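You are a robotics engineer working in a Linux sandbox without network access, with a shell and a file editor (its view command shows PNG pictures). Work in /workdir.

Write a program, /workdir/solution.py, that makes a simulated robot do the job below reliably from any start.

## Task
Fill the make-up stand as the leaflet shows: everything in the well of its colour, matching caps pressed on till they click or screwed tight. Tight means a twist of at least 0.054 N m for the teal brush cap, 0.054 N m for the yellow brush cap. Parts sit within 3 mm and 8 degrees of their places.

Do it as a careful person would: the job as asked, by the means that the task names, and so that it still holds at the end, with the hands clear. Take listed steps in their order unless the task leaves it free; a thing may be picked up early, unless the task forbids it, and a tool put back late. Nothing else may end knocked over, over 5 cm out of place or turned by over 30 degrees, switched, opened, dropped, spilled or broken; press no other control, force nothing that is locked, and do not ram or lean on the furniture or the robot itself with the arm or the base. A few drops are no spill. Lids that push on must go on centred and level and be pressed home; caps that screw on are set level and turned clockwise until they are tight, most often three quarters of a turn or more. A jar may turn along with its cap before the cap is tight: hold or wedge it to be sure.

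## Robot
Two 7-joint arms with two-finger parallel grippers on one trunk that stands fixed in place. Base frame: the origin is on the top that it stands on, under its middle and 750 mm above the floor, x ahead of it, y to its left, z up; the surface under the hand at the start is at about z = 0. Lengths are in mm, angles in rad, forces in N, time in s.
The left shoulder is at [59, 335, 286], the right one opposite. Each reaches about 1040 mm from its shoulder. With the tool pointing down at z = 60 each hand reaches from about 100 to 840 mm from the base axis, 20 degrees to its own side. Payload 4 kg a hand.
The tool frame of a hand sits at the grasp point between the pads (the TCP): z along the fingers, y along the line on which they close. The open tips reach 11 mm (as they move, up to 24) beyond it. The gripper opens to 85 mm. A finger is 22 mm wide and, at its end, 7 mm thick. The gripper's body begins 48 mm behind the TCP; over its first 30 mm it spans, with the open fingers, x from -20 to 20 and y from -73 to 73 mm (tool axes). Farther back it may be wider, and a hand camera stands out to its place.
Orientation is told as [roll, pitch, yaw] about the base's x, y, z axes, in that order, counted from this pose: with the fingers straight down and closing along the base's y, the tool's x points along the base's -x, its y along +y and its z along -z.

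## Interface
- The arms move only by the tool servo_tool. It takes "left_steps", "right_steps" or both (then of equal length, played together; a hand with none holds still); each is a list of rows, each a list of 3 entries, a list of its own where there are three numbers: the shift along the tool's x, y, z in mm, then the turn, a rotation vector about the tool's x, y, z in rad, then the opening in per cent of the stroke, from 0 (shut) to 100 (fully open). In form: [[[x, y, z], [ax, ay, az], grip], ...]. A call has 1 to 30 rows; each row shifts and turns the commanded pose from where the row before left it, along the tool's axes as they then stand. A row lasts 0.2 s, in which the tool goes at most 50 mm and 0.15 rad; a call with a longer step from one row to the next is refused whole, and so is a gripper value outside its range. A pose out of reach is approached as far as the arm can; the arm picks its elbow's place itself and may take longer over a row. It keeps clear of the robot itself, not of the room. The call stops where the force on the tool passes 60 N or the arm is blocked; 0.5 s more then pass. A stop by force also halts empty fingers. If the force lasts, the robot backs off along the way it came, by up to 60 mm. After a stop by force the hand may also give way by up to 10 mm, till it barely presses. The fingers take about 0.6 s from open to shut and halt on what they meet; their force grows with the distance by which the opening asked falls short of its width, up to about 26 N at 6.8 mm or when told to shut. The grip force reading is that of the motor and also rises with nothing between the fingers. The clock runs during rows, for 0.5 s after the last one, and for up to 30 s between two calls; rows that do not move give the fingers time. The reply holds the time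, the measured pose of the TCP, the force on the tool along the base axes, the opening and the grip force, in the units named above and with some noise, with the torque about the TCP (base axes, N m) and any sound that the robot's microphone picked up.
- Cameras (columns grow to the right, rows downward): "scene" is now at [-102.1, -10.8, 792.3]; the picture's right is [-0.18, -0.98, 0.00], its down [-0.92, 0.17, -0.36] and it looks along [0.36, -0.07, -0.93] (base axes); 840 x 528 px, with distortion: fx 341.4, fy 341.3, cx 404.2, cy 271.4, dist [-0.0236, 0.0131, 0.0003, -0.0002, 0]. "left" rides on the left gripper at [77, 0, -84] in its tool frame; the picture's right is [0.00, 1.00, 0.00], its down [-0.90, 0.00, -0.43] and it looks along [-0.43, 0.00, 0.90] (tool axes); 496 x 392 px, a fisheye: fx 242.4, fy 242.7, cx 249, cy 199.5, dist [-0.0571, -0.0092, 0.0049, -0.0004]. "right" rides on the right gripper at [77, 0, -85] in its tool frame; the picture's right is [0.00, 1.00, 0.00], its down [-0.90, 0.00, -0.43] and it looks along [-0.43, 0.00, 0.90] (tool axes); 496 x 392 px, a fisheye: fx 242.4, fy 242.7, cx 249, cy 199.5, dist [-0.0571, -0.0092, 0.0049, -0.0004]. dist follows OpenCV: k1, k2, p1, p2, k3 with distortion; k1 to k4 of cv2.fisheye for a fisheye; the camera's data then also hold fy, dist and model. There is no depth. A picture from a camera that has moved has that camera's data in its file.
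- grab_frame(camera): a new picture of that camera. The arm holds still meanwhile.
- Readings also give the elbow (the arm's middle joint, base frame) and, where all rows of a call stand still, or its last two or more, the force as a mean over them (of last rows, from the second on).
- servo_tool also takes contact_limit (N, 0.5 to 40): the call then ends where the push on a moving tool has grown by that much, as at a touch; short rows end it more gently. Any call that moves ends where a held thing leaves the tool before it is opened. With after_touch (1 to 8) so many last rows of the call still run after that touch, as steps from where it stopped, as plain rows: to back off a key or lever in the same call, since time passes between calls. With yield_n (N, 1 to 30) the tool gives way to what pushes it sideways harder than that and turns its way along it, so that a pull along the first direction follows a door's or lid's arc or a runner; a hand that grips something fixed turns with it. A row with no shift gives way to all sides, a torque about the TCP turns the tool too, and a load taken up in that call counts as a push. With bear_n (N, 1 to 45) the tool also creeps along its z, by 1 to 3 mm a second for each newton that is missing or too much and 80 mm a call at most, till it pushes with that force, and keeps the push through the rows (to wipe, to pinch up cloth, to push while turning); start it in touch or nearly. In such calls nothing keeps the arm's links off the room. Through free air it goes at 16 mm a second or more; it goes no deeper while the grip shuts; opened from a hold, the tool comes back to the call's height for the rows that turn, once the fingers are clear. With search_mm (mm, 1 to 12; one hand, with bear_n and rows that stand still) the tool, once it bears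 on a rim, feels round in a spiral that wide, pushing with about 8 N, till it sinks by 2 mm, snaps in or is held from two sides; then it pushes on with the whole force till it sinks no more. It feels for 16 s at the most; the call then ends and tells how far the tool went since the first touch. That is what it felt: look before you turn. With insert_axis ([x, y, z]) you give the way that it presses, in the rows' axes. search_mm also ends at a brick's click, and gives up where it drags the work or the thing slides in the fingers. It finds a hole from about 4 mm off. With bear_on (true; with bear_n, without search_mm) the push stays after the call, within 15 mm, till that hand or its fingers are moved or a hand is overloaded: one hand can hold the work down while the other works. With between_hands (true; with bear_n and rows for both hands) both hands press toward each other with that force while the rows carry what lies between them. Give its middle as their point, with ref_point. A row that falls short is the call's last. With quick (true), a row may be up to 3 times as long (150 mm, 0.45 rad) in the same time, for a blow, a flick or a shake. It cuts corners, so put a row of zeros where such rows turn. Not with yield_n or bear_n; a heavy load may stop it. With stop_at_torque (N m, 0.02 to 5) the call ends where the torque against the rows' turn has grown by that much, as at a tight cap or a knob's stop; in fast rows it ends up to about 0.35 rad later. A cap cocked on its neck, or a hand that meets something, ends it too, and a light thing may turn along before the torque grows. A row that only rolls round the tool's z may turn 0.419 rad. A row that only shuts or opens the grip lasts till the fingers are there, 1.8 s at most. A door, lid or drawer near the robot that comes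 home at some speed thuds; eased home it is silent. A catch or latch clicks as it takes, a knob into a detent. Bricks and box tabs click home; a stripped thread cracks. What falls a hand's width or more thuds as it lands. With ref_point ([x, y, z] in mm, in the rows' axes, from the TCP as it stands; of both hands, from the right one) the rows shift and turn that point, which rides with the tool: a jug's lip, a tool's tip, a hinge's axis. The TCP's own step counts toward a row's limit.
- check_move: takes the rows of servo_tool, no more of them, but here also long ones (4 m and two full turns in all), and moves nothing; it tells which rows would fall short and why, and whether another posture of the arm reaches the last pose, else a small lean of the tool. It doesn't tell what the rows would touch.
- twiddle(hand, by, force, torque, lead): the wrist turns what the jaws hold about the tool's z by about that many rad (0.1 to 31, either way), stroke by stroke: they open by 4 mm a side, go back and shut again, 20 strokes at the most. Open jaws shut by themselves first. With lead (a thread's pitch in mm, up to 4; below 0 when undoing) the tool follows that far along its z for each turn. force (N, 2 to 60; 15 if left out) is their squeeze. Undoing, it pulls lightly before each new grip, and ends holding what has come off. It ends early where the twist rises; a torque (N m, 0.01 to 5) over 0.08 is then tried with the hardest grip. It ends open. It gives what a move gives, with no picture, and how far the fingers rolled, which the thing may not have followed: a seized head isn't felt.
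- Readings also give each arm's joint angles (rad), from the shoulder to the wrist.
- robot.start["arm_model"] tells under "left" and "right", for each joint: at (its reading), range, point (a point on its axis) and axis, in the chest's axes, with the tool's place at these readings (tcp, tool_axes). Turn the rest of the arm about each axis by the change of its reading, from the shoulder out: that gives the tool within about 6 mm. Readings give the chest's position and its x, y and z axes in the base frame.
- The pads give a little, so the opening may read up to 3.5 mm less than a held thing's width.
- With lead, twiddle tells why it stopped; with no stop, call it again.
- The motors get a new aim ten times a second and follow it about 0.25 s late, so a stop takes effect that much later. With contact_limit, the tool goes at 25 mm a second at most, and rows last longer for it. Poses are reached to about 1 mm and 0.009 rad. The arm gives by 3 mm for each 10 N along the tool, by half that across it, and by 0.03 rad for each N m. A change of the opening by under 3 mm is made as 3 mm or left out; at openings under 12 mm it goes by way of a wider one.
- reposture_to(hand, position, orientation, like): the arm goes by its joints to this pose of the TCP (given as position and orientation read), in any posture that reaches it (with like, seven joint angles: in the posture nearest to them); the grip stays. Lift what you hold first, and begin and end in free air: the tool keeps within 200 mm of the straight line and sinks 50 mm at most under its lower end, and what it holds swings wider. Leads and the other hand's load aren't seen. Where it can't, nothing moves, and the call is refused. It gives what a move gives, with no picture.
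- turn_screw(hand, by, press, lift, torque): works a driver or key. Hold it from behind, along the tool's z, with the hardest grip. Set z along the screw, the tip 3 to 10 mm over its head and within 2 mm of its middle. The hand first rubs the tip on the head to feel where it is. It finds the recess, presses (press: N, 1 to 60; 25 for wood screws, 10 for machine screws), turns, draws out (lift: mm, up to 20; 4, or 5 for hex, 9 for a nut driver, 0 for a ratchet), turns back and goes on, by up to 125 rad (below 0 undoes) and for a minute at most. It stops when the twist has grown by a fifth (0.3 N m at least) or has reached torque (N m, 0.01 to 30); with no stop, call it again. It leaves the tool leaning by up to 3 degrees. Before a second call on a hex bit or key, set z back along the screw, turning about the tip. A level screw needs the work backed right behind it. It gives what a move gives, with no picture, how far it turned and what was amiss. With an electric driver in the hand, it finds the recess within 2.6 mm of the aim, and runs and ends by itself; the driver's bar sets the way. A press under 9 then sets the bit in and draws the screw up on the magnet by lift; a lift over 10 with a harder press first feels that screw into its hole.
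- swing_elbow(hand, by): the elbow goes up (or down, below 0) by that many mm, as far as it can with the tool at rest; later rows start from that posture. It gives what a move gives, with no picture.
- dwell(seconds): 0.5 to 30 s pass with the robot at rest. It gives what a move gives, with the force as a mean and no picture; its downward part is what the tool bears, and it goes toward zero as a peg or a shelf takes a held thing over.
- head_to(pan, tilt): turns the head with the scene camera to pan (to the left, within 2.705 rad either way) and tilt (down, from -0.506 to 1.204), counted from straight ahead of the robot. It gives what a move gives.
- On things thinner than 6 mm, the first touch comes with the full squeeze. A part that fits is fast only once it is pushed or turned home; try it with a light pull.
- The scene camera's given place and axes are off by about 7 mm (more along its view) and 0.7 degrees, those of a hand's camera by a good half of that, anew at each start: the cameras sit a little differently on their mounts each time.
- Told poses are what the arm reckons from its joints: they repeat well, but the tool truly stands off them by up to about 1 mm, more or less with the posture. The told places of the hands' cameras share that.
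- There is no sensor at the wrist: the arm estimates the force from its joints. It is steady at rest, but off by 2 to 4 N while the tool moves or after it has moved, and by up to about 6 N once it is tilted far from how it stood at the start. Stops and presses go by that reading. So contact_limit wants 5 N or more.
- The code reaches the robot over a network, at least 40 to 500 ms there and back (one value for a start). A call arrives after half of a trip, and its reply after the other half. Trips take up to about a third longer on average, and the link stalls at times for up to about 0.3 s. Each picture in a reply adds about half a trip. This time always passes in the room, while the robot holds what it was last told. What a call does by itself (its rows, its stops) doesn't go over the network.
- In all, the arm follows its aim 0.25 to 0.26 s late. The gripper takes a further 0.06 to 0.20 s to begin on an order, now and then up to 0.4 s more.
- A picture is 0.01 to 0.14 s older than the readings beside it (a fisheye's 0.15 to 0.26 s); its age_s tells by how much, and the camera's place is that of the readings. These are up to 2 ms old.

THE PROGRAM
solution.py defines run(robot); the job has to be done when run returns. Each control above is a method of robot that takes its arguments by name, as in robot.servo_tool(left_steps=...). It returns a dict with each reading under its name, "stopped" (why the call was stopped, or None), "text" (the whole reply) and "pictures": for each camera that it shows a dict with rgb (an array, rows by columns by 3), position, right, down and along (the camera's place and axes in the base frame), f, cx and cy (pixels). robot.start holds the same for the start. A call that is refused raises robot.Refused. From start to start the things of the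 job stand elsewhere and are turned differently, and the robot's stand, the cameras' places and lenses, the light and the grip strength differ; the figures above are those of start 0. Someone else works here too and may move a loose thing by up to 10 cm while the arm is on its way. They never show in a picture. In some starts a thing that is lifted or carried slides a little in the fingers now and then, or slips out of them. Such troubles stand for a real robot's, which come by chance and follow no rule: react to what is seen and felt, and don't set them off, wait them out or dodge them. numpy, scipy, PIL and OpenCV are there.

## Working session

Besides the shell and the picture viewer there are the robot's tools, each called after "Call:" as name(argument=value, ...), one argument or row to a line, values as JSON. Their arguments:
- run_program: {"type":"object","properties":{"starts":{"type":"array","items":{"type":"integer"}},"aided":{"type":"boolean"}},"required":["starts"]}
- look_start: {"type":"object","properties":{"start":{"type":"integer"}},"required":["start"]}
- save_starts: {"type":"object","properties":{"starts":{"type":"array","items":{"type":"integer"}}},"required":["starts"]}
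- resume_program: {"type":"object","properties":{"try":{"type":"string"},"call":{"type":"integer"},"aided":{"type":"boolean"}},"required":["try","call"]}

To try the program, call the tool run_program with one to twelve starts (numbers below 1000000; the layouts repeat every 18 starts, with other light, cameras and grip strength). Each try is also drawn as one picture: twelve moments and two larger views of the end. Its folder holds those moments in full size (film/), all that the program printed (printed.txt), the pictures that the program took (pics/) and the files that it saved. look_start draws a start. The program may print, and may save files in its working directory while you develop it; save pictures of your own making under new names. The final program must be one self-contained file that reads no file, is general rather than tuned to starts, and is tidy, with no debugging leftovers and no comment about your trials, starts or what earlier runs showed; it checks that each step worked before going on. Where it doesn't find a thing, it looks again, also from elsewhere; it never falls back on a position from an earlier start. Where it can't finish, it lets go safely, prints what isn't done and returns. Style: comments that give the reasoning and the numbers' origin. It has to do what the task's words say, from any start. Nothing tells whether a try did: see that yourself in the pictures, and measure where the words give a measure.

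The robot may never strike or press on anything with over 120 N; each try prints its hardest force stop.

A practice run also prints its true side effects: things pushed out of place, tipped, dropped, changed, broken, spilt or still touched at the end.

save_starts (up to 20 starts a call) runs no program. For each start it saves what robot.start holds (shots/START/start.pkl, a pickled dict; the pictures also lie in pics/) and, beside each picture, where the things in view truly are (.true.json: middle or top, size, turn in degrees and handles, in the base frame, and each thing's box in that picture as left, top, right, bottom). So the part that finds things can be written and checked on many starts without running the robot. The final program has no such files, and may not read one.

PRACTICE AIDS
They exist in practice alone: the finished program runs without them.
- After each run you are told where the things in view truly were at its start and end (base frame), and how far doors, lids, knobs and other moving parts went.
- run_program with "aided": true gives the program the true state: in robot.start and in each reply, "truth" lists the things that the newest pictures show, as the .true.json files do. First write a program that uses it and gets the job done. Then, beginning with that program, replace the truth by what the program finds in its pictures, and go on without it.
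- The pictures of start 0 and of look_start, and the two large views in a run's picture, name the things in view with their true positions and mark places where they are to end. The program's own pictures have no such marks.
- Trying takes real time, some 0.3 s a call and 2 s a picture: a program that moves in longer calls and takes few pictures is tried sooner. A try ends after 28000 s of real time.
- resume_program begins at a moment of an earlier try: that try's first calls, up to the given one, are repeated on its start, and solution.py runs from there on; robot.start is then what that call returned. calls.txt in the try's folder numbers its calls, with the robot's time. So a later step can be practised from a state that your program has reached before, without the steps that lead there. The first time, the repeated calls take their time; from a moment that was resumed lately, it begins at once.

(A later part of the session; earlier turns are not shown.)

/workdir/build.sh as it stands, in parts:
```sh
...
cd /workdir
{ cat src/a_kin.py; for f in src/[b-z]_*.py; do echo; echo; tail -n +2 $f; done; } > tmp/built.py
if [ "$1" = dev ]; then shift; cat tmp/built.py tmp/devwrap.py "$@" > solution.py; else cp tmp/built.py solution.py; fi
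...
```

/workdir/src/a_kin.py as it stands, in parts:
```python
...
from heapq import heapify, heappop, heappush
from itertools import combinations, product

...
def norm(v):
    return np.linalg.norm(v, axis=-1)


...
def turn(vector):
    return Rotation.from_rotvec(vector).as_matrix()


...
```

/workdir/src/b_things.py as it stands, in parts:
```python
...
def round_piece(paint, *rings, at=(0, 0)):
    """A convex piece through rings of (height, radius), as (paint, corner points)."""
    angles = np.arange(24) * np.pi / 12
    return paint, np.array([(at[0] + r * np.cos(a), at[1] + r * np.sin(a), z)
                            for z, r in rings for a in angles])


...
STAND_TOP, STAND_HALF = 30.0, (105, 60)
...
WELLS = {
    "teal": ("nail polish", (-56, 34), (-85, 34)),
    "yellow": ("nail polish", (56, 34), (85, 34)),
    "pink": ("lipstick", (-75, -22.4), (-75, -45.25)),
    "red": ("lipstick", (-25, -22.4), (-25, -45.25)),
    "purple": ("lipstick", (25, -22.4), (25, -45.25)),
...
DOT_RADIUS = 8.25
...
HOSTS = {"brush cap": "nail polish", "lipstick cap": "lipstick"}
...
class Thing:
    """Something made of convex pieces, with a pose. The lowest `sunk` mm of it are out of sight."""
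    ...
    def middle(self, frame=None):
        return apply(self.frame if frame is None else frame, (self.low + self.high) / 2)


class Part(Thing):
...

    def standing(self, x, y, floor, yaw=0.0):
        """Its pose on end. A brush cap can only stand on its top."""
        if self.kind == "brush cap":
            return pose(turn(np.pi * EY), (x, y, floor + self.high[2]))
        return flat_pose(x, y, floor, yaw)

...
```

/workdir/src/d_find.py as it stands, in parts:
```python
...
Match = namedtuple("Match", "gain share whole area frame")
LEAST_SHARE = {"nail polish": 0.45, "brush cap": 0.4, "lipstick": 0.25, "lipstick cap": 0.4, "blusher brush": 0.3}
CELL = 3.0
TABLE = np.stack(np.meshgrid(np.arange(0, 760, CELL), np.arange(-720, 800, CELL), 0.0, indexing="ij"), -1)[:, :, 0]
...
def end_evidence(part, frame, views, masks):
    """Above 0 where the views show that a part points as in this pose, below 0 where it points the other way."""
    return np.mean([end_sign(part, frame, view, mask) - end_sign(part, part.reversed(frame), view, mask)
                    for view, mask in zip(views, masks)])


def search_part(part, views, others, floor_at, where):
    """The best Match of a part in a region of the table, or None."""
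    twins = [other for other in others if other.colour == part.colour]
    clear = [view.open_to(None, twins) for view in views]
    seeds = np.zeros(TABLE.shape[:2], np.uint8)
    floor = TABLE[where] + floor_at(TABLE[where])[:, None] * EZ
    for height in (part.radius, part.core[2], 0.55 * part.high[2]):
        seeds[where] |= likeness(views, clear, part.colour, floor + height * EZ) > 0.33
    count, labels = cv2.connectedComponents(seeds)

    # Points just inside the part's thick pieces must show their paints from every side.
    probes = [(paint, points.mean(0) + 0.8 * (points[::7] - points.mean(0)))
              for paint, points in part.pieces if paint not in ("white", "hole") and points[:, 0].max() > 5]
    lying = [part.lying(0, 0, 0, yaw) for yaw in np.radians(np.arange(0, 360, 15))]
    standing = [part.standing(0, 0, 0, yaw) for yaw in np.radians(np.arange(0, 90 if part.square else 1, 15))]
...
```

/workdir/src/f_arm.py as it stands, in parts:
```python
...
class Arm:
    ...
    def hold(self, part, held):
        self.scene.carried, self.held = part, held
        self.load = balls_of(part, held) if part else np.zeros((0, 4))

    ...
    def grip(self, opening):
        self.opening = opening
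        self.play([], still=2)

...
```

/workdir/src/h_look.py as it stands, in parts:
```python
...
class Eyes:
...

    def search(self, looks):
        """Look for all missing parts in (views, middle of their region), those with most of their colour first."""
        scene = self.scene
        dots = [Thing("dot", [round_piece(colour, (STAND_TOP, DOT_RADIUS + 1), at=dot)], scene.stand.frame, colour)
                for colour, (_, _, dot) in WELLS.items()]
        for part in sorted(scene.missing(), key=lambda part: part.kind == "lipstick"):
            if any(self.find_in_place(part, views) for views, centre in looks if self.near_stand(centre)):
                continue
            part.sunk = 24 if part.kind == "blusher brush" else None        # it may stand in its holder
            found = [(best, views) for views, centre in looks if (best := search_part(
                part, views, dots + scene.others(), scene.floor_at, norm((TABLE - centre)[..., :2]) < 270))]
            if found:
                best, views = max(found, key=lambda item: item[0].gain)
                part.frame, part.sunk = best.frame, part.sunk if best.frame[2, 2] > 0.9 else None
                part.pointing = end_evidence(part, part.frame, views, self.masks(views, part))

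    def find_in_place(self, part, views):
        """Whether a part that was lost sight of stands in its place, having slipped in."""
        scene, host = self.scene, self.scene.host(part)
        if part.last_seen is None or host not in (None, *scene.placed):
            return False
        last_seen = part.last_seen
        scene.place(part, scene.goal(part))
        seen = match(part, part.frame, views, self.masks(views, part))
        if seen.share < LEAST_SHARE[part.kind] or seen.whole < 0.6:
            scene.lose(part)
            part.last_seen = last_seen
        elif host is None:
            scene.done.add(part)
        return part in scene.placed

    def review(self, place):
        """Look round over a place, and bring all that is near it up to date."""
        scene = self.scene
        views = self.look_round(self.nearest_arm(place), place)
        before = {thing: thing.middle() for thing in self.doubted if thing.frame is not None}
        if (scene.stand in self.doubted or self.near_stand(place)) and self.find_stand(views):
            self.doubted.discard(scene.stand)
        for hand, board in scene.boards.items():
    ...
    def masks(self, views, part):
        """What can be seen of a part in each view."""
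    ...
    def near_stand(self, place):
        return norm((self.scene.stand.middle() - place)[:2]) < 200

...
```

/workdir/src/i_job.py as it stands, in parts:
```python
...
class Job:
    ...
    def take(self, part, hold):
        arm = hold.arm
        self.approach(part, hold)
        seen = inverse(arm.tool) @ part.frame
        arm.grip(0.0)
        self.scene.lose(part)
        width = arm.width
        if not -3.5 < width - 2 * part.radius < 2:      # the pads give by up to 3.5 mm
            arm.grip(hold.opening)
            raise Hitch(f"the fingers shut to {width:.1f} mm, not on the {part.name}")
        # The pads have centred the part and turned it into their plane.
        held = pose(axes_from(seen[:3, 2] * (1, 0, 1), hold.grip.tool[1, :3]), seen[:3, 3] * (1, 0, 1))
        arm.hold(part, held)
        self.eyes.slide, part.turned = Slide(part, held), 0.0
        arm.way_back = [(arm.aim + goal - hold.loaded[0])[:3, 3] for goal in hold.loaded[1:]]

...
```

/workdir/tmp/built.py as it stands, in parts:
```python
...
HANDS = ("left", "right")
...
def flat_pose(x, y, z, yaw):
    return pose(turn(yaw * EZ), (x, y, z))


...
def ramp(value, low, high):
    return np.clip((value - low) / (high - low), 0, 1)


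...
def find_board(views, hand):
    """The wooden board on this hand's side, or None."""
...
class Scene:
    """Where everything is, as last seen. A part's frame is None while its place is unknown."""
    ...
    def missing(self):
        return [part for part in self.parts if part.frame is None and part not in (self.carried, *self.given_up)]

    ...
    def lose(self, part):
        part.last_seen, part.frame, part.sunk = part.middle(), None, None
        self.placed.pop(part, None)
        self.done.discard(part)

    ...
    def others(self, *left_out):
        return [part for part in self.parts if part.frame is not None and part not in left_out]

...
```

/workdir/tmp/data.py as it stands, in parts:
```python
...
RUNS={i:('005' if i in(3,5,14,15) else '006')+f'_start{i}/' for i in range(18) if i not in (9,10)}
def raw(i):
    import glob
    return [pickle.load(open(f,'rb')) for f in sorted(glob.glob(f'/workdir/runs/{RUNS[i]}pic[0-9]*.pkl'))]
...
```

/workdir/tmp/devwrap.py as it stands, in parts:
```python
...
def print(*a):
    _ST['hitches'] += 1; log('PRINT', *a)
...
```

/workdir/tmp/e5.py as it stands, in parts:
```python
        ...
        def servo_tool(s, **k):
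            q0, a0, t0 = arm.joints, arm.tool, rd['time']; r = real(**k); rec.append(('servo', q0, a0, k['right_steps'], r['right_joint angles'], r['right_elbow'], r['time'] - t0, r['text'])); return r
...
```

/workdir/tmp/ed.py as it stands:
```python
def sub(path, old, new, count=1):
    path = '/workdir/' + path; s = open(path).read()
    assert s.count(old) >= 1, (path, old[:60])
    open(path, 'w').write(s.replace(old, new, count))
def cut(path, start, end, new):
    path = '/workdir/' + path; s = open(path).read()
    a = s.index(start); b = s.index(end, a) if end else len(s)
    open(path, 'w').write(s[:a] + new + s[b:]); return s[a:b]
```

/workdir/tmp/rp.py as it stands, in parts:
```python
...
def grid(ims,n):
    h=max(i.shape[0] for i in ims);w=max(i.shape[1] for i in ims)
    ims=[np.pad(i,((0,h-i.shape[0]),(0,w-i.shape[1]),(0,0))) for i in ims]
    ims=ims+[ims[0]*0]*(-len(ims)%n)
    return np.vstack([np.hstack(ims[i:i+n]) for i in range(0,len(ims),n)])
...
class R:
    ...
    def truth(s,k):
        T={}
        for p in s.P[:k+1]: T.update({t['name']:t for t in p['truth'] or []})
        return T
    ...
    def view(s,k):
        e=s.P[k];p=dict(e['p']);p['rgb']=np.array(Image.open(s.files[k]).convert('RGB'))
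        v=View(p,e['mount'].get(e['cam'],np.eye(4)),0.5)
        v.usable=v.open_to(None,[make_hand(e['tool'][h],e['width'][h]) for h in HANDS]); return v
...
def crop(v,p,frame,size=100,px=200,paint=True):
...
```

```bash
cd /workdir && cat tmp/data.py | head -50; cat > tmp/e1.py <<'EOF'
from ed import *
sub('src/a_kin.py','from itertools import combinations, product','from itertools import combinations, permutations, product')
sub('src/d_find.py','"nail polish": 0.45','"nail polish": 0.35')
cut('src/h_look.py','    def search(self, looks):','    def find_in_place','''    def search(self, looks):
        """Look for all missing parts in (views, middle of their region)."""
        scene = self.scene
        for (views, centre), part in product(looks, scene.missing()):
            if part.frame is None and self.near_stand(centre):
                self.find_in_place(part, views)
        for colour in WELLS:
            # A part's shape may also fit on the other part of its colour, so each gets the first pick in turn.
            orders = permutations(part for part in scene.missing() if part.colour == colour)
            _, picks = max((self.pick_places(order, looks) for order in orders), key=lambda item: item[0])
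            for part, frame, views in picks:
                part.frame, part.sunk = frame, part.sunk if frame[2, 2] > 0.9 else None
            for part, frame, views in picks:
                part.pointing = end_evidence(part, frame, views, self.masks(views, part))

    def pick_places(self, parts, looks):
        """Let parts take the best places that are left, one by one. Gives their worth, and each (part, pose, views)."""
        scene, total, picks = self.scene, 0, []
        taken = scene.others() + [
            Thing("dot", [round_piece(colour, (STAND_TOP, DOT_RADIUS + 1), at=dot)], scene.stand.frame, colour)
            for colour, (_, _, dot) in WELLS.items()]
        for part in parts:
            part.sunk = 24 if part.kind == "blusher brush" else None        # it may stand in its holder
            board = scene.boards["right" if part.kind in HOSTS else "left"]     # the one with its socket or peg
            likely = board.middle() if part.last_seen is None else part.last_seen
            found = []
            for views, centre in looks:
                if best := search_part(part, views, taken, scene.floor_at, norm((TABLE - centre)[..., :2]) < 270):
                    far = ramp(norm(part.middle(best.frame) - likely), 120, 400)
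                    found.append((max(best.gain, 20) * (1 - 0.5 * far), best.frame, views))
            if found:
                worth, frame, views = max(found, key=lambda item: item[0])
                total += worth
                picks.append((part, frame, views))
                taken.append(Thing(part.name, part.pieces, frame, part.colour))
        return total, picks

''')
sub('src/h_look.py','''"""Whether a part that was lost sight of stands in its place, having slipped in."""''','''"""See whether a part that was lost sight of stands in its place, having slipped in."""''')
sub('src/h_look.py','''            return False
        last_seen = part.last_seen''','''            return
        last_seen = part.last_seen''')
sub('src/h_look.py','''            scene.done.add(part)
        return part in scene.placed
''','''            scene.done.add(part)
''')
sub('src/i_job.py','''        if not -3.5 < width - 2 * part.radius < 2:      # the pads give by up to 3.5 mm
            arm.grip(hold.opening)
''','''        if not part.measures(width):
            for twin in self.scene.others(*self.scene.placed):
                if twin.colour == part.colour and twin.measures(width):     # the two were mixed up
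                    self.scene.lose(twin)
                    part.last_seen, twin.last_seen = twin.last_seen, part.last_seen
            arm.grip(hold.opening)
''')
sub('src/b_things.py','''    def standing(self''','''    def measures(self, width):
        """Whether the opening can read so wide with this part in the grip. The pads give by up to 3.5 mm."""
        return -3.5 < width - 2 * self.radius < 2

    def standing(self''')
EOF
cd tmp && python3 e1.py
```

```text
import sys,time,os;sys.path.insert(0,'/workdir/src')
from c_view import *
import cam,pickle
np.set_printoptions(precision=2,suppress=True,linewidth=170)
RUNS={i:('005' if i in(3,5,14,15) else '006')+f'_start{i}/' for i in range(18) if i not in (9,10)}
def raw(i):
    import glob
    return [pickle.load(open(f,'rb')) for f in sorted(glob.glob(f'/workdir/runs/{RUNS[i]}pic[0-9]*.pkl'))]
def truth(D): return {t['name']:t for d in D for t in d['truth']}
def mounts(i): return pickle.load(open('/workdir/tmp/mounts.pkl','rb'))[i]
from d_find import *
def views(i,D=None):
    D=D or raw(i);M=mounts(i);V=[]
    for d in D:
        h=d['cam'];v=View(d['p'],M[h],.6);v.usable=v.open_to(None,[make_hand(d['tool'][h],d['r'][h+'_gripper_width'])]);v.tag=d['tag'];v.h=h;V.append(v)
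    return V
def ori(r,p,y): return Rotation.from_euler('xyz',[r,p,y]).as_matrix()@TOOL_DOWN
def first(i):
    s=cam.start(i);V=[]
    H=[make_hand(pose(ori(*s[h+'_orientation']),s[h+'_position']),85) for h in HANDS]
    for c,p in s['pictures'].items():
        v=View(p,np.eye(4),6);v.usable=v.open_to(None,H);V.append(v)
    return V
```

```bash
cd /workdir/tmp && cat > w1.py <<'EOF'
"""Eyes.search on survey data: w1.py 0 1 2 or 017_start9"""
import os;os.environ['OMP_NUM_THREADS']='1'
from data import raw,truth,views,RUNS
from rp import *
import multiprocessing as mp,time
cv2.setNumThreads(1)
def one(i):
    out=[]
    if i.isdigit():
        D=raw(int(i));T={**truth(D),**truth(D[:6])};V=views(int(i),D);sc=Scene()
        t=[t for t in D[0]['truth']+D[3]['truth'] if t['name']=='make-up stand'][0]
        sc.stand.frame=flat_pose(*t['centre'][:2],0,np.radians(t['yaw']))
        B={h:[v for v in V if v.tag=='board' and v.h==h] for h in HANDS}
        sc.boards={h:find_board(B[h],h) for h in HANDS}
    else:
        r=R(i);k0=next(k for k,e in enumerate(r.P) if any(f is not None for f,_ in e['parts'].values()));sc=r.scene(k0);T=r.truth(k0-1)
        for p in sc.parts: p.frame=None
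        B={h:[r.view(k) for k in range(k0) if r.P[k]['cam']==h and 'calibrate' not in r.P[k]['who']] for h in HANDS}
    e=Eyes(None,sc,[]);t0=time.time()
    e.search([(B[h],sc.boards[h].frame[:3,3]) for h in HANDS])
    for p in sc.parts:
        t=T[p.name]
        if p.frame is None: out.append(f'{i} {p.name} NONE');continue
        e=p.middle()-t['centre'];tilt=np.degrees(np.arccos(p.frame[2,2]))
        if norm(e)>4 or abs(tilt-t['tilt'])>6: out.append(f"{i} {p.name} {t['centre']} e={e} tilt {tilt:.0f}/{t['tilt']}")
    return '\n'.join(out+[f'-- {i} {time.time()-t0:.0f}s'])
if __name__=='__main__':
    L=sys.argv[1:] or [str(i) for i in RUNS]+['017_start9','017_start7','017_start1','014_start10']
    with mp.Pool(2) as P:
        for r in P.imap(one,L): print(r,flush=True)
EOF
python3 w1.py
```

```text
-- 0 21s
-- 1 22s
-- 2 21s
3 teal nail polish [157.0, 232.0, 14.0] e=[-1.44 -0.75  0.9 ] tilt 83/90
-- 3 20s
4 pink lipstick cap [442.0, -350.0, 10.0] e=[ 0.35  1.77 -1.97] tilt 74/90
-- 4 19s
-- 5 23s
-- 6 23s
-- 7 20s
-- 8 22s
11 orange lipstick NONE
-- 11 20s
-- 12 23s
-- 13 22s
-- 14 22s
-- 15 22s
-- 16 25s
-- 17 21s
-- 017_start9 22s
-- 017_start7 22s
017_start1 pink lipstick NONE
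017_start1 pink lipstick cap [437.0, -383.0, 10.0] e=[ 0.61  0.57 -1.02] tilt 81/90
-- 017_start1 25s
-- 014_start10 25s
```

```bash
cd /workdir/tmp && grep FOUND ../runs/017_start1/log.txt | grep -i "pink\|None"; cat > w2.py <<'EOF'
from w1 import *
import d_find
f0=d_find.settle_fit;nm=sys.argv[2];S=[]
def sf(p,f,views,*a):
    m=f0(p,f,views,*a)
    if p.name==nm: print('   ',p.middle(f),round(f[2,2],1),'->',p.middle(m.frame),round(m.frame[2,2],2),np.array(m[:4]));S.append((m,p,views))
    return m
d_find.settle_fit=sf
print(one(sys.argv[1]))
S.sort(key=lambda s:-s[0].gain);seen=[];rows=[]
for m,p,V in S:
    if all(norm(p.middle(m.frame)-q)>25 for q in seen):
        seen.append(p.middle(m.frame));rows+=[crop(v,p,m.frame,110,140) for v in (V*2)[:4]]
cv2.imwrite('o.png',grid(rows,8))
EOF
python3 w2.py 11 'orange lipstick' | sort -u; python3 w2.py 017_start1 'pink lipstick' | sort -u
```

```text
   83.5 FOUND pink lipstick None 
   83.5 FOUND pink lipstick cap [ 437.6 -382.4    9. ] z[-0.95, 0.27, 0.15] err [ 0.6  0.6 -1. ] tilt 81/90
  116.5 FOUND pink lipstick [232.6 127.2  44.1] z[-0.0, -0.0, 1.0] err [-2.4 -0.8  0.1] tilt 0/0
    [ 390.06 -155.5     9.5 ] 0.0 -> [ 410.57 -168.53    2.07] 0.42 [-196.6     0.36    0.2   804.82]
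    [ 411.  -146.     9.5] 0.0 -> [ 409.55 -143.98    9.54] -0.0 [ 53.72   0.68   0.35 812.28]
    [ 411.  -154.5   36. ] 1.0 -> [ 412.26 -148.69   36.01] 1.0 [-103.52   -0.19    0.36  359.19]
    [ 413.69 -123.76    9.5 ] 0.0 -> [ 409.64 -128.58   11.01] 0.15 [ 27.42   0.54   0.35 825.45]
    [349.5 321.   44. ] 1.0 -> [346.38 326.43  44.01] 1.0 [-52.53  -0.01   0.42 222.69]
    [442.5 321.   36. ] 1.0 -> [432.09 320.93  36.  ] 1.0 [-24.83   0.3    0.36 374.3 ]
    [462.76 319.19   9.5 ] 0.0 -> [462.5  321.36   9.52] -0.0 [ 56.19   0.11   0.77 611.45]
-- 11 20s
11 orange lipstick NONE
    [ 423. -369.   36.] 1.0 -> [ 425.   -379.3    35.96] 1.0 [-220.52   -0.17    0.32  694.1 ]
    [ 426.76 -378.31    9.5 ] 0.0 -> [ 428.15 -380.13    9.51] -0.0 [  37.86    0.62    0.33 1130.74]
    [ 449.94 -388.      9.5 ] 0.0 -> [ 445.94 -383.81    6.86] 0.14 [  84.2     0.48    0.42 1004.22]
    [228. 183.  44.] 1.0 -> [227.56 183.77  43.87] 1.0 [-53.22   0.18   0.35 504.21]
-- 017_start1 22s
017_start1 pink lipstick NONE
017_start1 pink lipstick cap [437.0, -383.0, 10.0] e=[ 0.61  0.57 -1.02] tilt 81/90
```

```bash
cd /workdir/tmp && python3 w2.py 11 'orange lipstick' >/dev/null; cp o.png o1.png; python3 rp.py 017_start1 10 11 12 13 -n; python3 - <<'EOF'
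import cv2,numpy as np
a=cv2.imread('o1.png');b=cv2.imread('o.png');w=max(a.shape[1],b.shape[1])
cv2.imwrite('o.png',np.vstack([np.pad(i,((0,0),(0,w-i.shape[1]),(0,0))) for i in (a,b)]))
EOF
```

```text
(no output)
```

View /workdir/tmp/o.png

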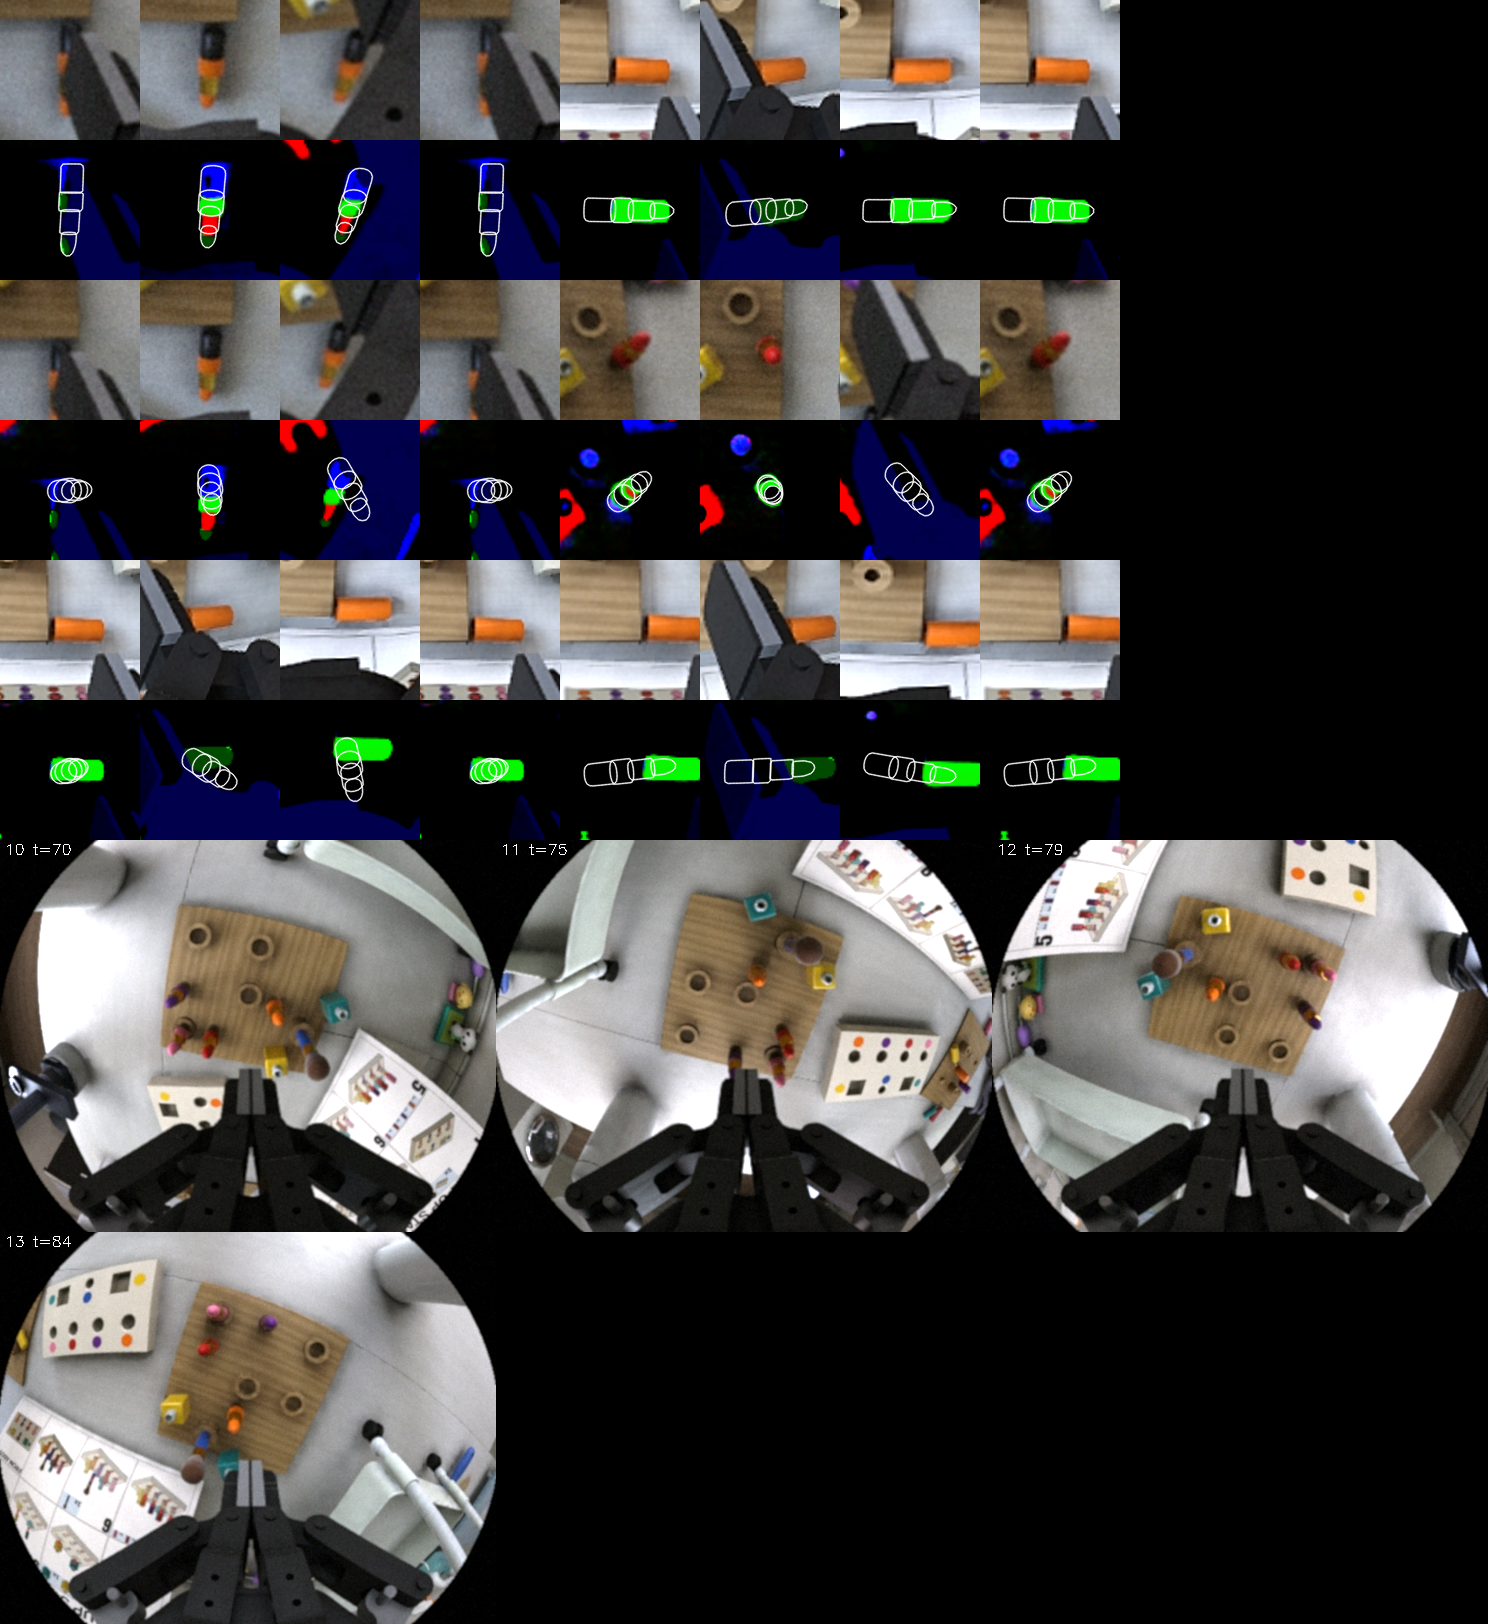

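```bash
cd /workdir/tmp && python3 - <<'EOF'
from ed import *
sub('src/d_find.py','for height in (part.radius, part.core[2], 0.55 * part.high[2]):','for height in (part.radius, part.core[2], 0.55 * part.high[2], 0.85 * part.high[2]):')
EOF
python3 w1.py 017_start1 017_start8 0 1; grep -n "^ *3[5-7][0-9]\.[0-9]" ../runs/017_start7/log.txt | cut -c1-170 | head -40; grep -i "slip\|slid" ../runs/01[4-7]*/log.txt | grep -v inhand | cut -c1-150; python3 rp.py 017_start7 t350 t366.8 t373.7 t377.9 -z
```

```text
017_start1 pink lipstick cap [437.0, -383.0, 10.0] e=[ 0.61  0.57 -1.02] tilt 81/90
-- 017_start1 26s
-- 017_start8 27s
-- 0 22s
-- 1 23s
212:  350.6 #146 l deliver.withdraw.move 11 [286.9 177.7 172.6] F [ 2.2 -0.5 -1.9] w 28.1
213:  350.6 REFUSED reposture_to it found no way there; nothing moved left [[0.869, 0.269, -0.461, 2.346, 0.855, 0.995, 0.586], [2.182, -0.642, 0.986, 2.339, 0.559, 1.244
214:  350.6 REFUSED reposture_to it found no way there; nothing moved left [[0.869, 0.269, -0.461, 2.346, 0.855, 0.995, 0.586], [2.182, -0.642, 0.986, 2.339, 0.559, 1.244
215:  350.6 REFUSED reposture_to it found no way there; nothing moved left [[0.869, 0.269, -0.461, 2.346, 0.855, 0.995, 0.586], [2.182, -0.642, 0.986, 2.339, 0.559, 1.244
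216:  354.1 #147 r make_way.travel.move 6 [ 279.2 -330.4  279.7] F [-2.5  1.9 -0.7] w 0.0 q [ 1.9 -0.9  0.9  2.1  0.6  1.7  1.6]
217:  359.6 #148 l insert.carry.travel.reposture 0 [265.6 -80.6 302.3] F [-0.7 -1.1  1.1] w 28.1 q [-0.4 -0.3 -1.5  2.3  1.  -0.1 -0.2] miss 0.04
218:  365.3 #149 l insert.carry.travel.reposture 0 [324.  -34.4 190.1] F [-1.2 -2.8 -0.8] w 28.1 q [-2.4 -0.5 -2.5  2.4  1.4 -1.2 -0.4] miss 0.02
219:  366.8 #150 l carry.travel.move 4 [322.5 -35.7 189.8] F [-0.4 -2.1 -0.5] w 28.1 q [-2.4 -0.5 -2.5  2.4  1.4 -1.2 -0.4]
220:  366.8 #151 pic 57
221:  366.8 inhand yellow nail polish SLID [6.9 0.  5.5] 6deg true [17.1  0.3 17.6]
222:  373.7 #152 l insert.lower.feel 29 [323.  -25.8  79.8] F [-1.3 -1.5  1.6] w 28.1
223:  373.7 #153 pic 58
224:  373.7 inhand yellow nail polish SLID [6.9 0.  5.5] 6deg true [17.1 -0.1 17.6]
225:  376.3 #154 l deliver.insert.feel 9 [323.  -25.6  63.8] F [-0.8 -1.5  2. ] w 28.1 stopped in row 7 (left hand): TOUCH
226:  377.9 #155 l deliver.insert.move 5 [323.2 -25.4  79.1] F [-0.2 -1.8 -1.3] w 28.1
227:  377.9 #156 pic 59
228:  377.9 inhand yellow nail polish SLID [8.1 0.  5.2] 3deg true [17.   0.  18.1]
```

View /workdir/tmp/o.png

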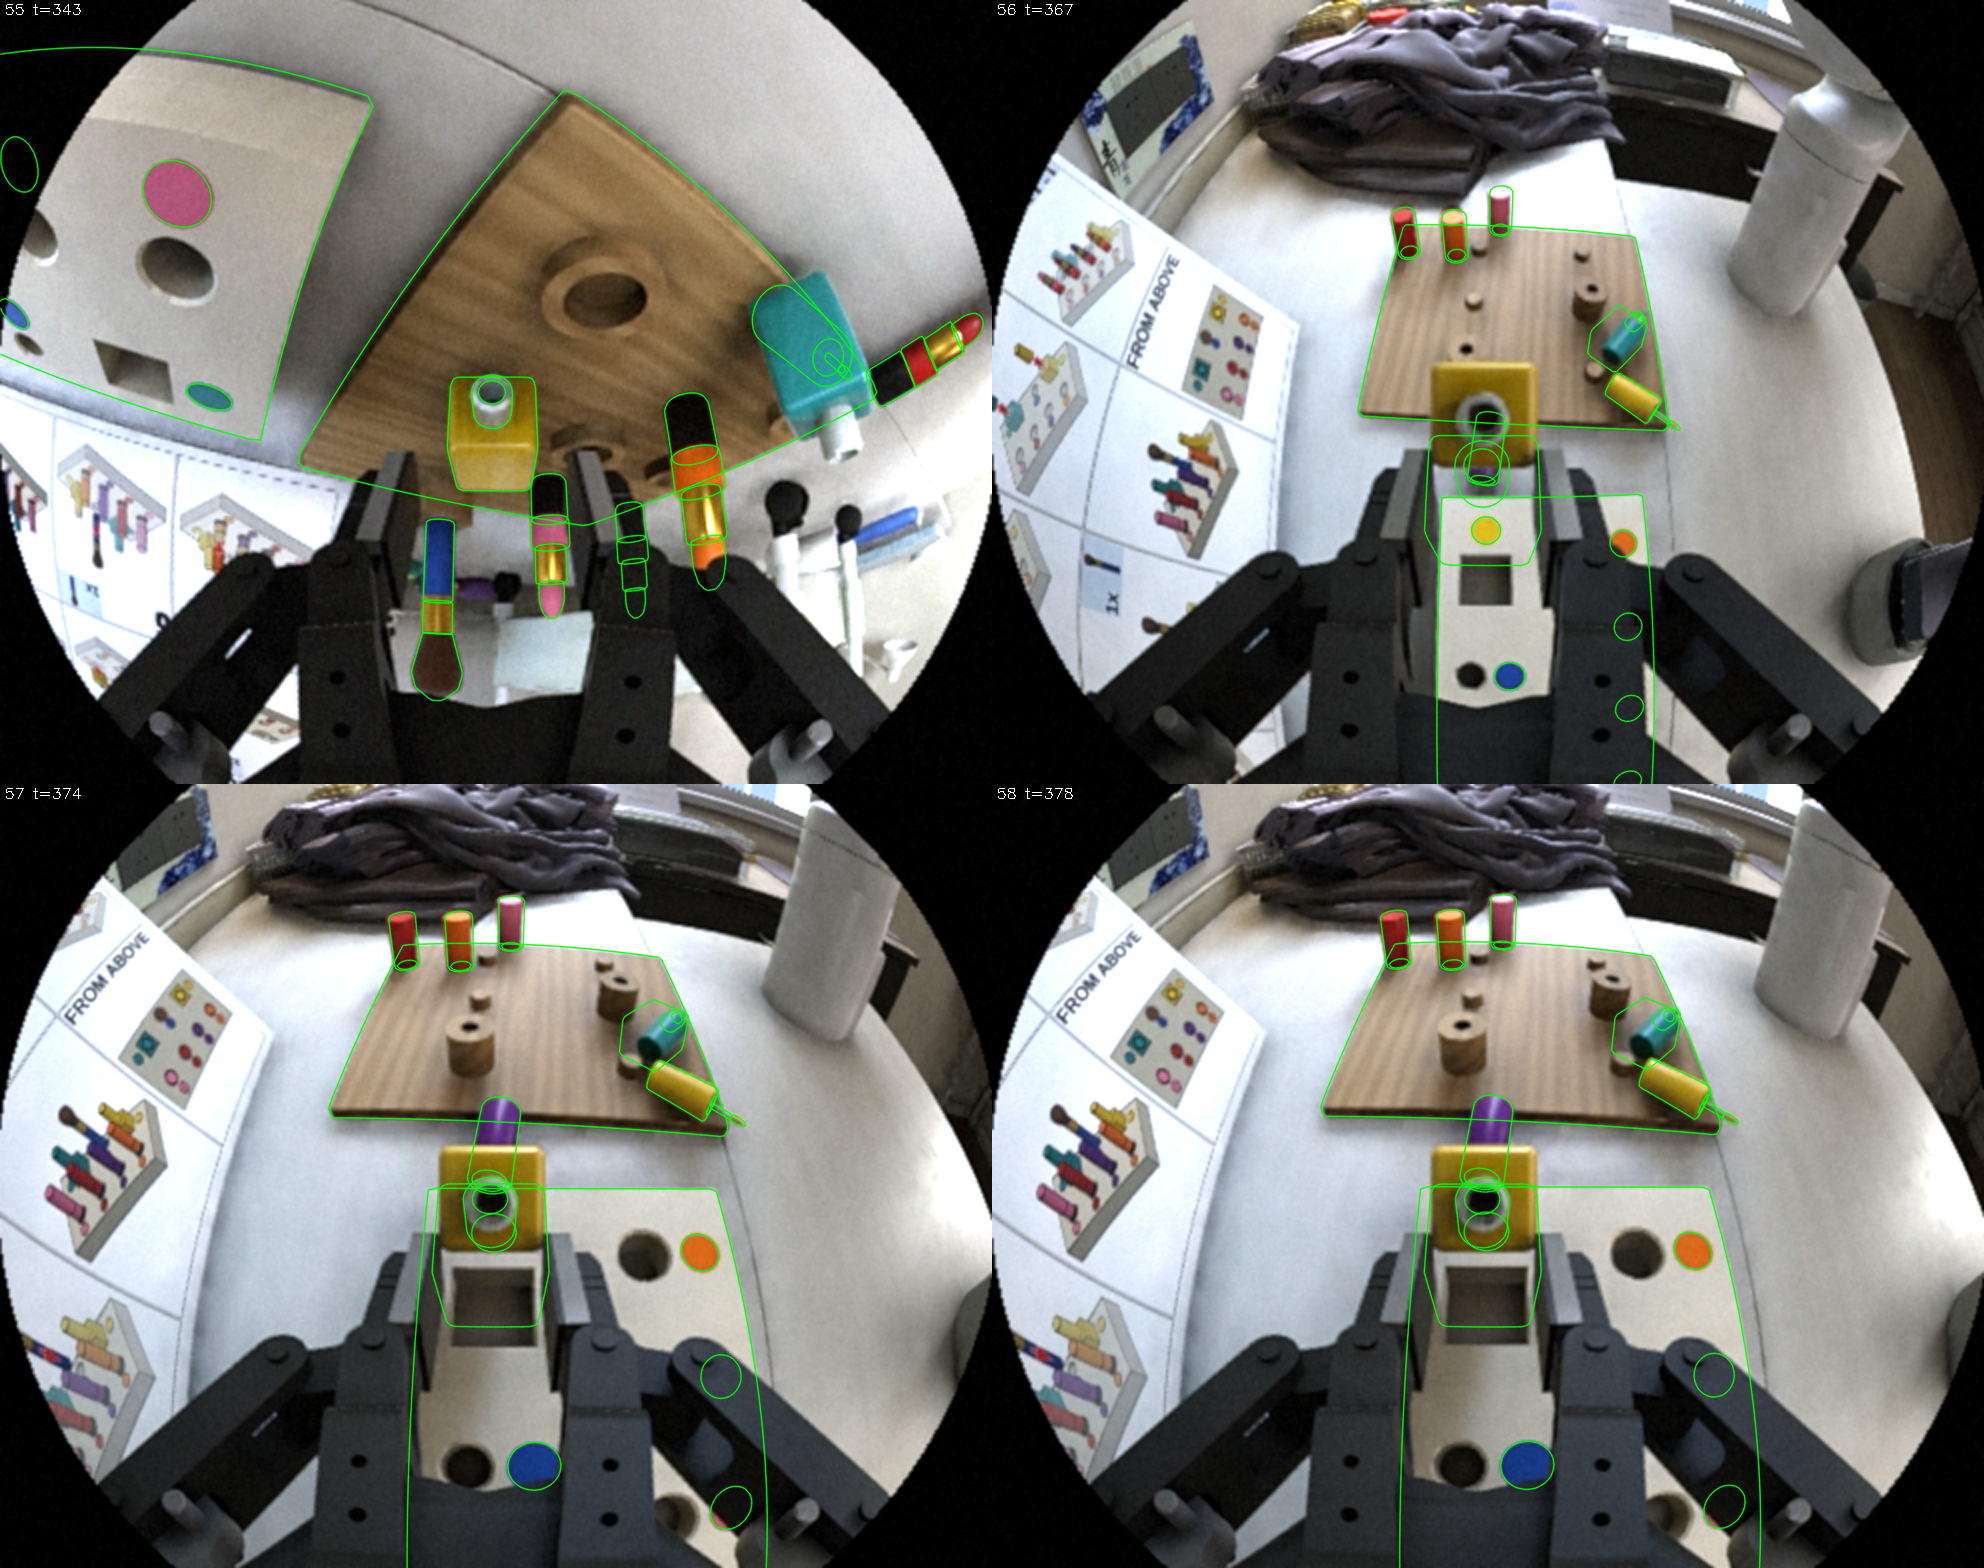

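```bash
cd /workdir/tmp && grep -v "pic \|REFUSED\|look_round\|FOUND.*lipstick" ../runs/017_start7/log.txt | awk '$1>150 && $1<352' | cut -c1-150
```

```text
  150.1 #58 r g.take.grip 2 [ 246.8 -216.5   37.3] F [-1.   0.3  0.5] w 39.6
  150.1 PRINT nail polish: the fingers shut to 19.2 mm, not on the teal nail polish
  153.1 #59 r do_step.withdraw.move 12 [ 253.3 -212.7  176.6] F [-2.8  0.6 -2.3] w 39.6
  166.4 FOUND teal nail polish [ 235.7 -234.3   17.5] z[-0.7, -0.72, -0.03] err [  31.7 -468.3  -15.5] tilt 92/0
  166.4 PLAN 5.2s teal nail polish [ 235.7 -234.3   17.5] z[-0.7, -0.72, -0.03] right (102, 1) 4.3 33.0 -> [ 390. -249.   22.] z[0.0, 1.0, 0.0]
  176.9 #68 r approach.travel.move 17 [ 265.4 -219.2  178.7] F [-2.2  0.1 -0.2] w 32.9 q [ 2.6 -0.3  2.1  2.2  0.2  1.   0.2]
  176.9 refit teal nail polish [-5.   4.3  0. ] 7.7deg err [  26.6 -463.9  -15.5] tilt 92/0
  183.3 #70 r approach.lower.feel 27 [ 259.2 -210.4   79. ] F [-1.6  0.   0.9] w 32.9
  183.3 refit teal nail polish [-2.6  1.1  0. ] 3.8deg err [  24.  -462.8  -15.5] tilt 92/0
  183.3 ends teal nail polish 0.15 1.12
  186.9 #72 r approach.lower.feel 13 [ 247.3 -212.3   40.9] F [-1.6  2.3  0.5] w 32.9
  188.3 #73 r g.take.grip 2 [ 247.6 -211.8   43.7] F [-2.5  2.9  9.4] w 13.9
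  188.3 LOSE teal nail polish
  190.3 #74 r g.take.grip 2 [ 247.6 -211.6   43.3] F [-2.1  0.6  0.3] w 32.9
  190.3 PRINT nail polish: the fingers shut to 13.9 mm, not on the teal nail polish
  193.3 #75 r do_step.withdraw.move 12 [ 258.1 -210.3  178.7] F [-2.1  1.  -1.4] w 32.9
  208.1 FOUND teal nail polish [ 235.6 -219.8   13.5] z[0.66, 0.75, -0.1] err [  31.6 -453.8  -19.5] tilt 96/0
  208.1 PLAN 4.4s teal nail polish [ 235.6 -219.8   13.5] z[0.66, 0.75, -0.1] right (55, 1) 4.3 33.0 -> [ 303.  -294.8   22. ] z[0.5, 0.87, 0.0]
  216.1 #84 r approach.travel.move 8 [ 259.6 -194.   172.3] F [-2.  -0.1  0.1] w 32.9 q [ 0.9  0.6  0.4  1.8 -0.   1.4 -2.8]
  216.1 refit teal nail polish [-1.3 -0.3  0. ] 2.5deg err [  30.3 -454.1  -19.5] tilt 96/0
  222.3 #86 r approach.lower.feel 26 [ 257.3 -193.3   64.6] F [-2.6  1.4  0.1] w 32.9
  222.3 refit teal nail polish [-0.1  0.1  0. ] 0.4deg err [  30.2 -453.9  -19.5] tilt 96/0
  222.3 PRINT nail polish: the teal nail polish points the other way
  225.0 #88 r do_step.withdraw.move 9 [ 257.7 -193.2  171.2] F [-1.3  1.7 -1.4] w 32.9
  225.0 PLAN 5.7s teal nail polish [ 226.6 -229.2   14.7] z[-0.63, -0.77, 0.1] right (114, 0) 3.7 33.0 -> [ 390. -126.   14.] z[-0.0, -1.0, 0.0]
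  232.4 #89 r approach.travel.move 5 [ 252.1 -200.3  173. ] F [-2.   0.1 -0.8] w 32.9 q [ 1.   0.4  0.4  2.  -0.   1.3 -2.8]
  232.4 refit teal nail polish [-0.1 -0.1  0. ] 0.0deg err [  22.5 -463.3  -18.3] tilt 84/0
  238.3 #91 r approach.lower.feel 24 [ 251.  -201.8   69.4] F [-0.9 -0.1 -0.2] w 32.9
  238.3 refit teal nail polish [0.  0.3 0. ] 0.7deg err [  22.5 -463.   -18.3] tilt 84/0
  238.3 ends teal nail polish 0.25 0.27
  241.7 #93 r approach.lower.feel 12 [ 237.5 -216.    35.9] F [-0.6  0.8 -0.1] w 32.9
  242.9 #94 r g.take.grip 2 [ 237.6 -215.9   36.1] F [-0.7  1.1  0.1] w 19.6
  242.9 LOSE teal nail polish
  244.1 #95 r g.take.grip 2 [ 237.5 -215.9   36. ] F [-0.6  0.9 -0.1] w 33.1
  244.1 PRINT nail polish: the fingers shut to 19.6 mm, not on the teal nail polish
  247.1 #96 r do_step.withdraw.move 12 [ 250.6 -201.   173.7] F [-1.2  2.1 -0.2] w 33.1
  260.7 FOUND teal nail polish [ 231.3 -232.    16.6] z[-0.67, -0.74, -0.02] err [  27.3 -466.   -16.4] tilt 91/0
  260.7 PLAN 0.8s yellow nail polish [331.5 198.4  33. ] z[-0.0, -0.0, 1.0] left (12, 0) 0.3 40.0 -> None
  264.8 #105 l approach.travel.move 6 [327.8 187.2 174. ] F [ 0.6 -0.8  1.1] w 40.0 q [ 0.6  0.2 -0.1  2.1  0.3  0.9 -2.2]
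  264.8 refit yellow nail polish [0.4 0.2 0. ] 0.3deg err [-0.1 -0.4 -0. ] tilt 0/0
  269.9 #107 l approach.lower.feel 20 [328.8 188.1  91.2] F [ 1.1 -0.2  2.7] w 40.0
  269.9 refit yellow nail polish [-0.4 -0.2  0. ] 0.0deg err [-0.4 -0.6 -0. ] tilt 0/0
  273.2 #109 l approach.lower.feel 11 [330.8 196.2  51.7] F [ 1.6 -1.7  0.6] w 40.0
  274.6 #110 l g.take.grip 2 [330.9 196.1  51.8] F [ 1.6 -1.8  1. ] w 28.1
  274.6 LOSE yellow nail polish
  276.6 #111 l deliver.withdraw.move 11 [330.6 195.9 171.8] F [ 0.6 -1.7 -0.7] w 0.0 stopped in row 7 (left hand): the held thing left the tool; the c
  276.6 PRINT yellow nail polish: the left arm stopped: stopped in row 7 (left hand): the held thing left the tool; the commanded pose is now the meas
  277.6 #112 l do_step.advance.deliver 2 [330.6 195.9 171.8] F [ 0.5 -2.2 -0.6] w 0.0
  279.0 #113 l advance.deliver.grip 2 [330.6 195.9 171.7] F [ 0.5 -2.2 -0.5] w 40.0
  279.0 PRINT nail polish: the yellow nail polish is out of the hand
  292.6 LOSE yellow nail polish
  292.6 FOUND yellow nail polish [313.  151.4  21.9] z[-0.55, -0.83, -0.0] err [ 0.  -0.6 -0.1] tilt 90/90
  292.6 PLAN 1.8s yellow nail polish [313.  151.4  21.9] z[-0.55, -0.83, -0.0] left (90, 0) 0.1 40.0 -> [300. 174.  22.] z[-0.0, -1.0, 0.0]
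  298.6 #122 l approach.travel.move 8 [315.4 155.7 175.2] F [ 0.9  0.5 -0.4] w 40.0 q [ 0.3  0.2 -0.4  2.1  0.1  0.8  1.4]
  298.6 refit yellow nail polish [0.2 0.5 0. ] 0.4deg err [ 0.2 -0.1 -0.1] tilt 90/90
  304.2 #124 l approach.lower.feel 23 [316.  156.4  78.8] F [ 0.6 -0.1  0.9] w 40.0
  304.2 refit yellow nail polish [0.5 0.4 0. ] 0.2deg err [ 0.7  0.4 -0.1] tilt 90/90
  304.2 ends yellow nail polish 0.45 0.2
  307.5 #126 l approach.lower.feel 11 [316.3 156.8  38.7] F [ 1.  -0.9  1.5] w 40.0
  308.9 #127 l g.take.grip 2 [316.4 156.8  38.8] F [ 1.  -0.8  1.2] w 28.1
  308.9 LOSE yellow nail polish
  310.7 #128 l deliver.withdraw.move 11 [316.7 156.8 147.2] F [ 0.9 -0.7 -1. ] w 0.0 stopped in row 7 (left hand): the held thing left the tool; the c
  310.7 PRINT yellow nail polish: the left arm stopped: stopped in row 7 (left hand): the held thing left the tool; the commanded pose is now the meas
  311.7 #129 l do_step.advance.deliver 2 [316.8 156.9 147.1] F [ 1.3 -0.6 -0.9] w 0.0
  313.5 #130 l advance.deliver.grip 2 [316.8 156.9 147.1] F [ 1.1 -0.4 -1.2] w 40.0
  313.5 PRINT nail polish: the yellow nail polish is out of the hand
  327.1 LOSE yellow nail polish
  327.1 FOUND yellow nail polish [298.8 185.7  22. ] z[-0.84, -0.55, 0.0] err [-0.2 -0.3 -0. ] tilt 90/90
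  327.1 PLAN 0.3s yellow nail polish [298.8 185.7  22. ] z[-0.84, -0.55, 0.0] left (55, 0) 0.3 40.0 -> None
  335.7 #139 l approach.travel.move 30 [269.  162.9 182.9] F [2.5 0.3 2. ] w 40.0 q [ 0.9  0.2 -0.5  2.3  0.8  1.   0.4]
  337.3 #140 l approach.travel.move 5 [265.2 163.8 172.5] F [ 2.4 -1.2  1.3] w 40.0 q [ 0.9  0.3 -0.5  2.3  0.8  1.   0.5]
  337.3 refit yellow nail polish [0.7 0.1 0. ] 0.2deg err [ 0.5 -0.2 -0. ] tilt 90/90
  343.2 #142 l approach.lower.feel 24 [267.4 165.4  68.2] F [ 1.6 -0.6  2.2] w 40.0
  343.2 refit yellow nail polish [0.3 0.2 0. ] 0.2deg err [ 0.8  0.  -0. ] tilt 90/90
  343.2 ends yellow nail polish 0.34 0.29
  346.4 #144 l approach.lower.feel 11 [287.  178.4  35.1] F [ 1.9 -1.5  0.5] w 40.0
  347.8 #145 l g.take.grip 2 [287.  178.2  35.1] F [ 1.5 -1.5  0.4] w 28.1
  347.8 LOSE yellow nail polish
  350.6 #146 l deliver.withdraw.move 11 [286.9 177.7 172.6] F [ 2.2 -0.5 -1.9] w 28.1
```

```bash
cd /workdir/runs/017_start7 && ls; grep -n "^ *\(110\|111\|127\|128\|145\|146\)\b" calls.txt | cut -c1-400; cat printed.txt | head; grep -h "left the tool" ../01[4-7]*/log.txt | cut -c1-120
```

```text
calls.txt
film
film.png
log.txt
pics
pics.pkl
printed.txt
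solution.py
110:110 274.6 s servo_tool
111:111 276.6 s servo_tool
127:127 308.9 s servo_tool
128:128 310.7 s servo_tool
145:145 347.8 s servo_tool
146:146 350.6 s servo_tool
CAPPED
done 0 hitches 12
 2099.7 #873 r lay_down.feel 30 [ 376.9 -122.1   44.1] F [ 0.1  1.5 -0.2] w 0.0 stopped in row 27 (right hand): the held
  276.6 #111 l deliver.withdraw.move 11 [330.6 195.9 171.8] F [ 0.6 -1.7 -0.7] w 0.0 stopped in row 7 (left hand): the h
  276.6 PRINT yellow nail polish: the left arm stopped: stopped in row 7 (left hand): the held thing left the tool; the 
  310.7 #128 l deliver.withdraw.move 11 [316.7 156.8 147.2] F [ 0.9 -0.7 -1. ] w 0.0 stopped in row 7 (left hand): the h
  310.7 PRINT yellow nail polish: the left arm stopped: stopped in row 7 (left hand): the held thing left the tool; the 
```

```bash
cd /workdir && cat > solution.py <<'EOF'
import numpy as np
from scipy.spatial.transform import Rotation
np.set_printoptions(precision=1, suppress=True)
def run(robot):
    r=dict(robot.start)
    print({k:v for k,v in r.items() if k.startswith('left')})
    A=Rotation.from_euler('xyz',r['left_orientation']).as_matrix()@np.diag([-1.,1,-1])
    def go(dz,n,still=2):
        nonlocal r
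        r=robot.servo_tool(left_steps=[[(A.T@[0,0,dz/n]).tolist(),[0,0,0],0]]*n+[[[0,0,0],[0,0,0],0]]*still)
    def see(tag):
        t=[t for t in robot.grab_frame(camera='left')['truth'] if t['name']=='yellow nail polish']
        print(tag,r['time'],'w',r['left_gripper_width'],'ff',r['left_finger_force'],np.array(t[0]['centre'])-r['left_position'] if t else None,r['stopped'])
    go(0,1);see('rest')
    for n in (7,7,3,3):
        go(120,n);see(f'up {n}')
        if r['left_gripper_width']<5: return
        go(-100,n);see(f'down {n}')
        go(-20,8);see('set')
EOF
```

```text
(no output)
```

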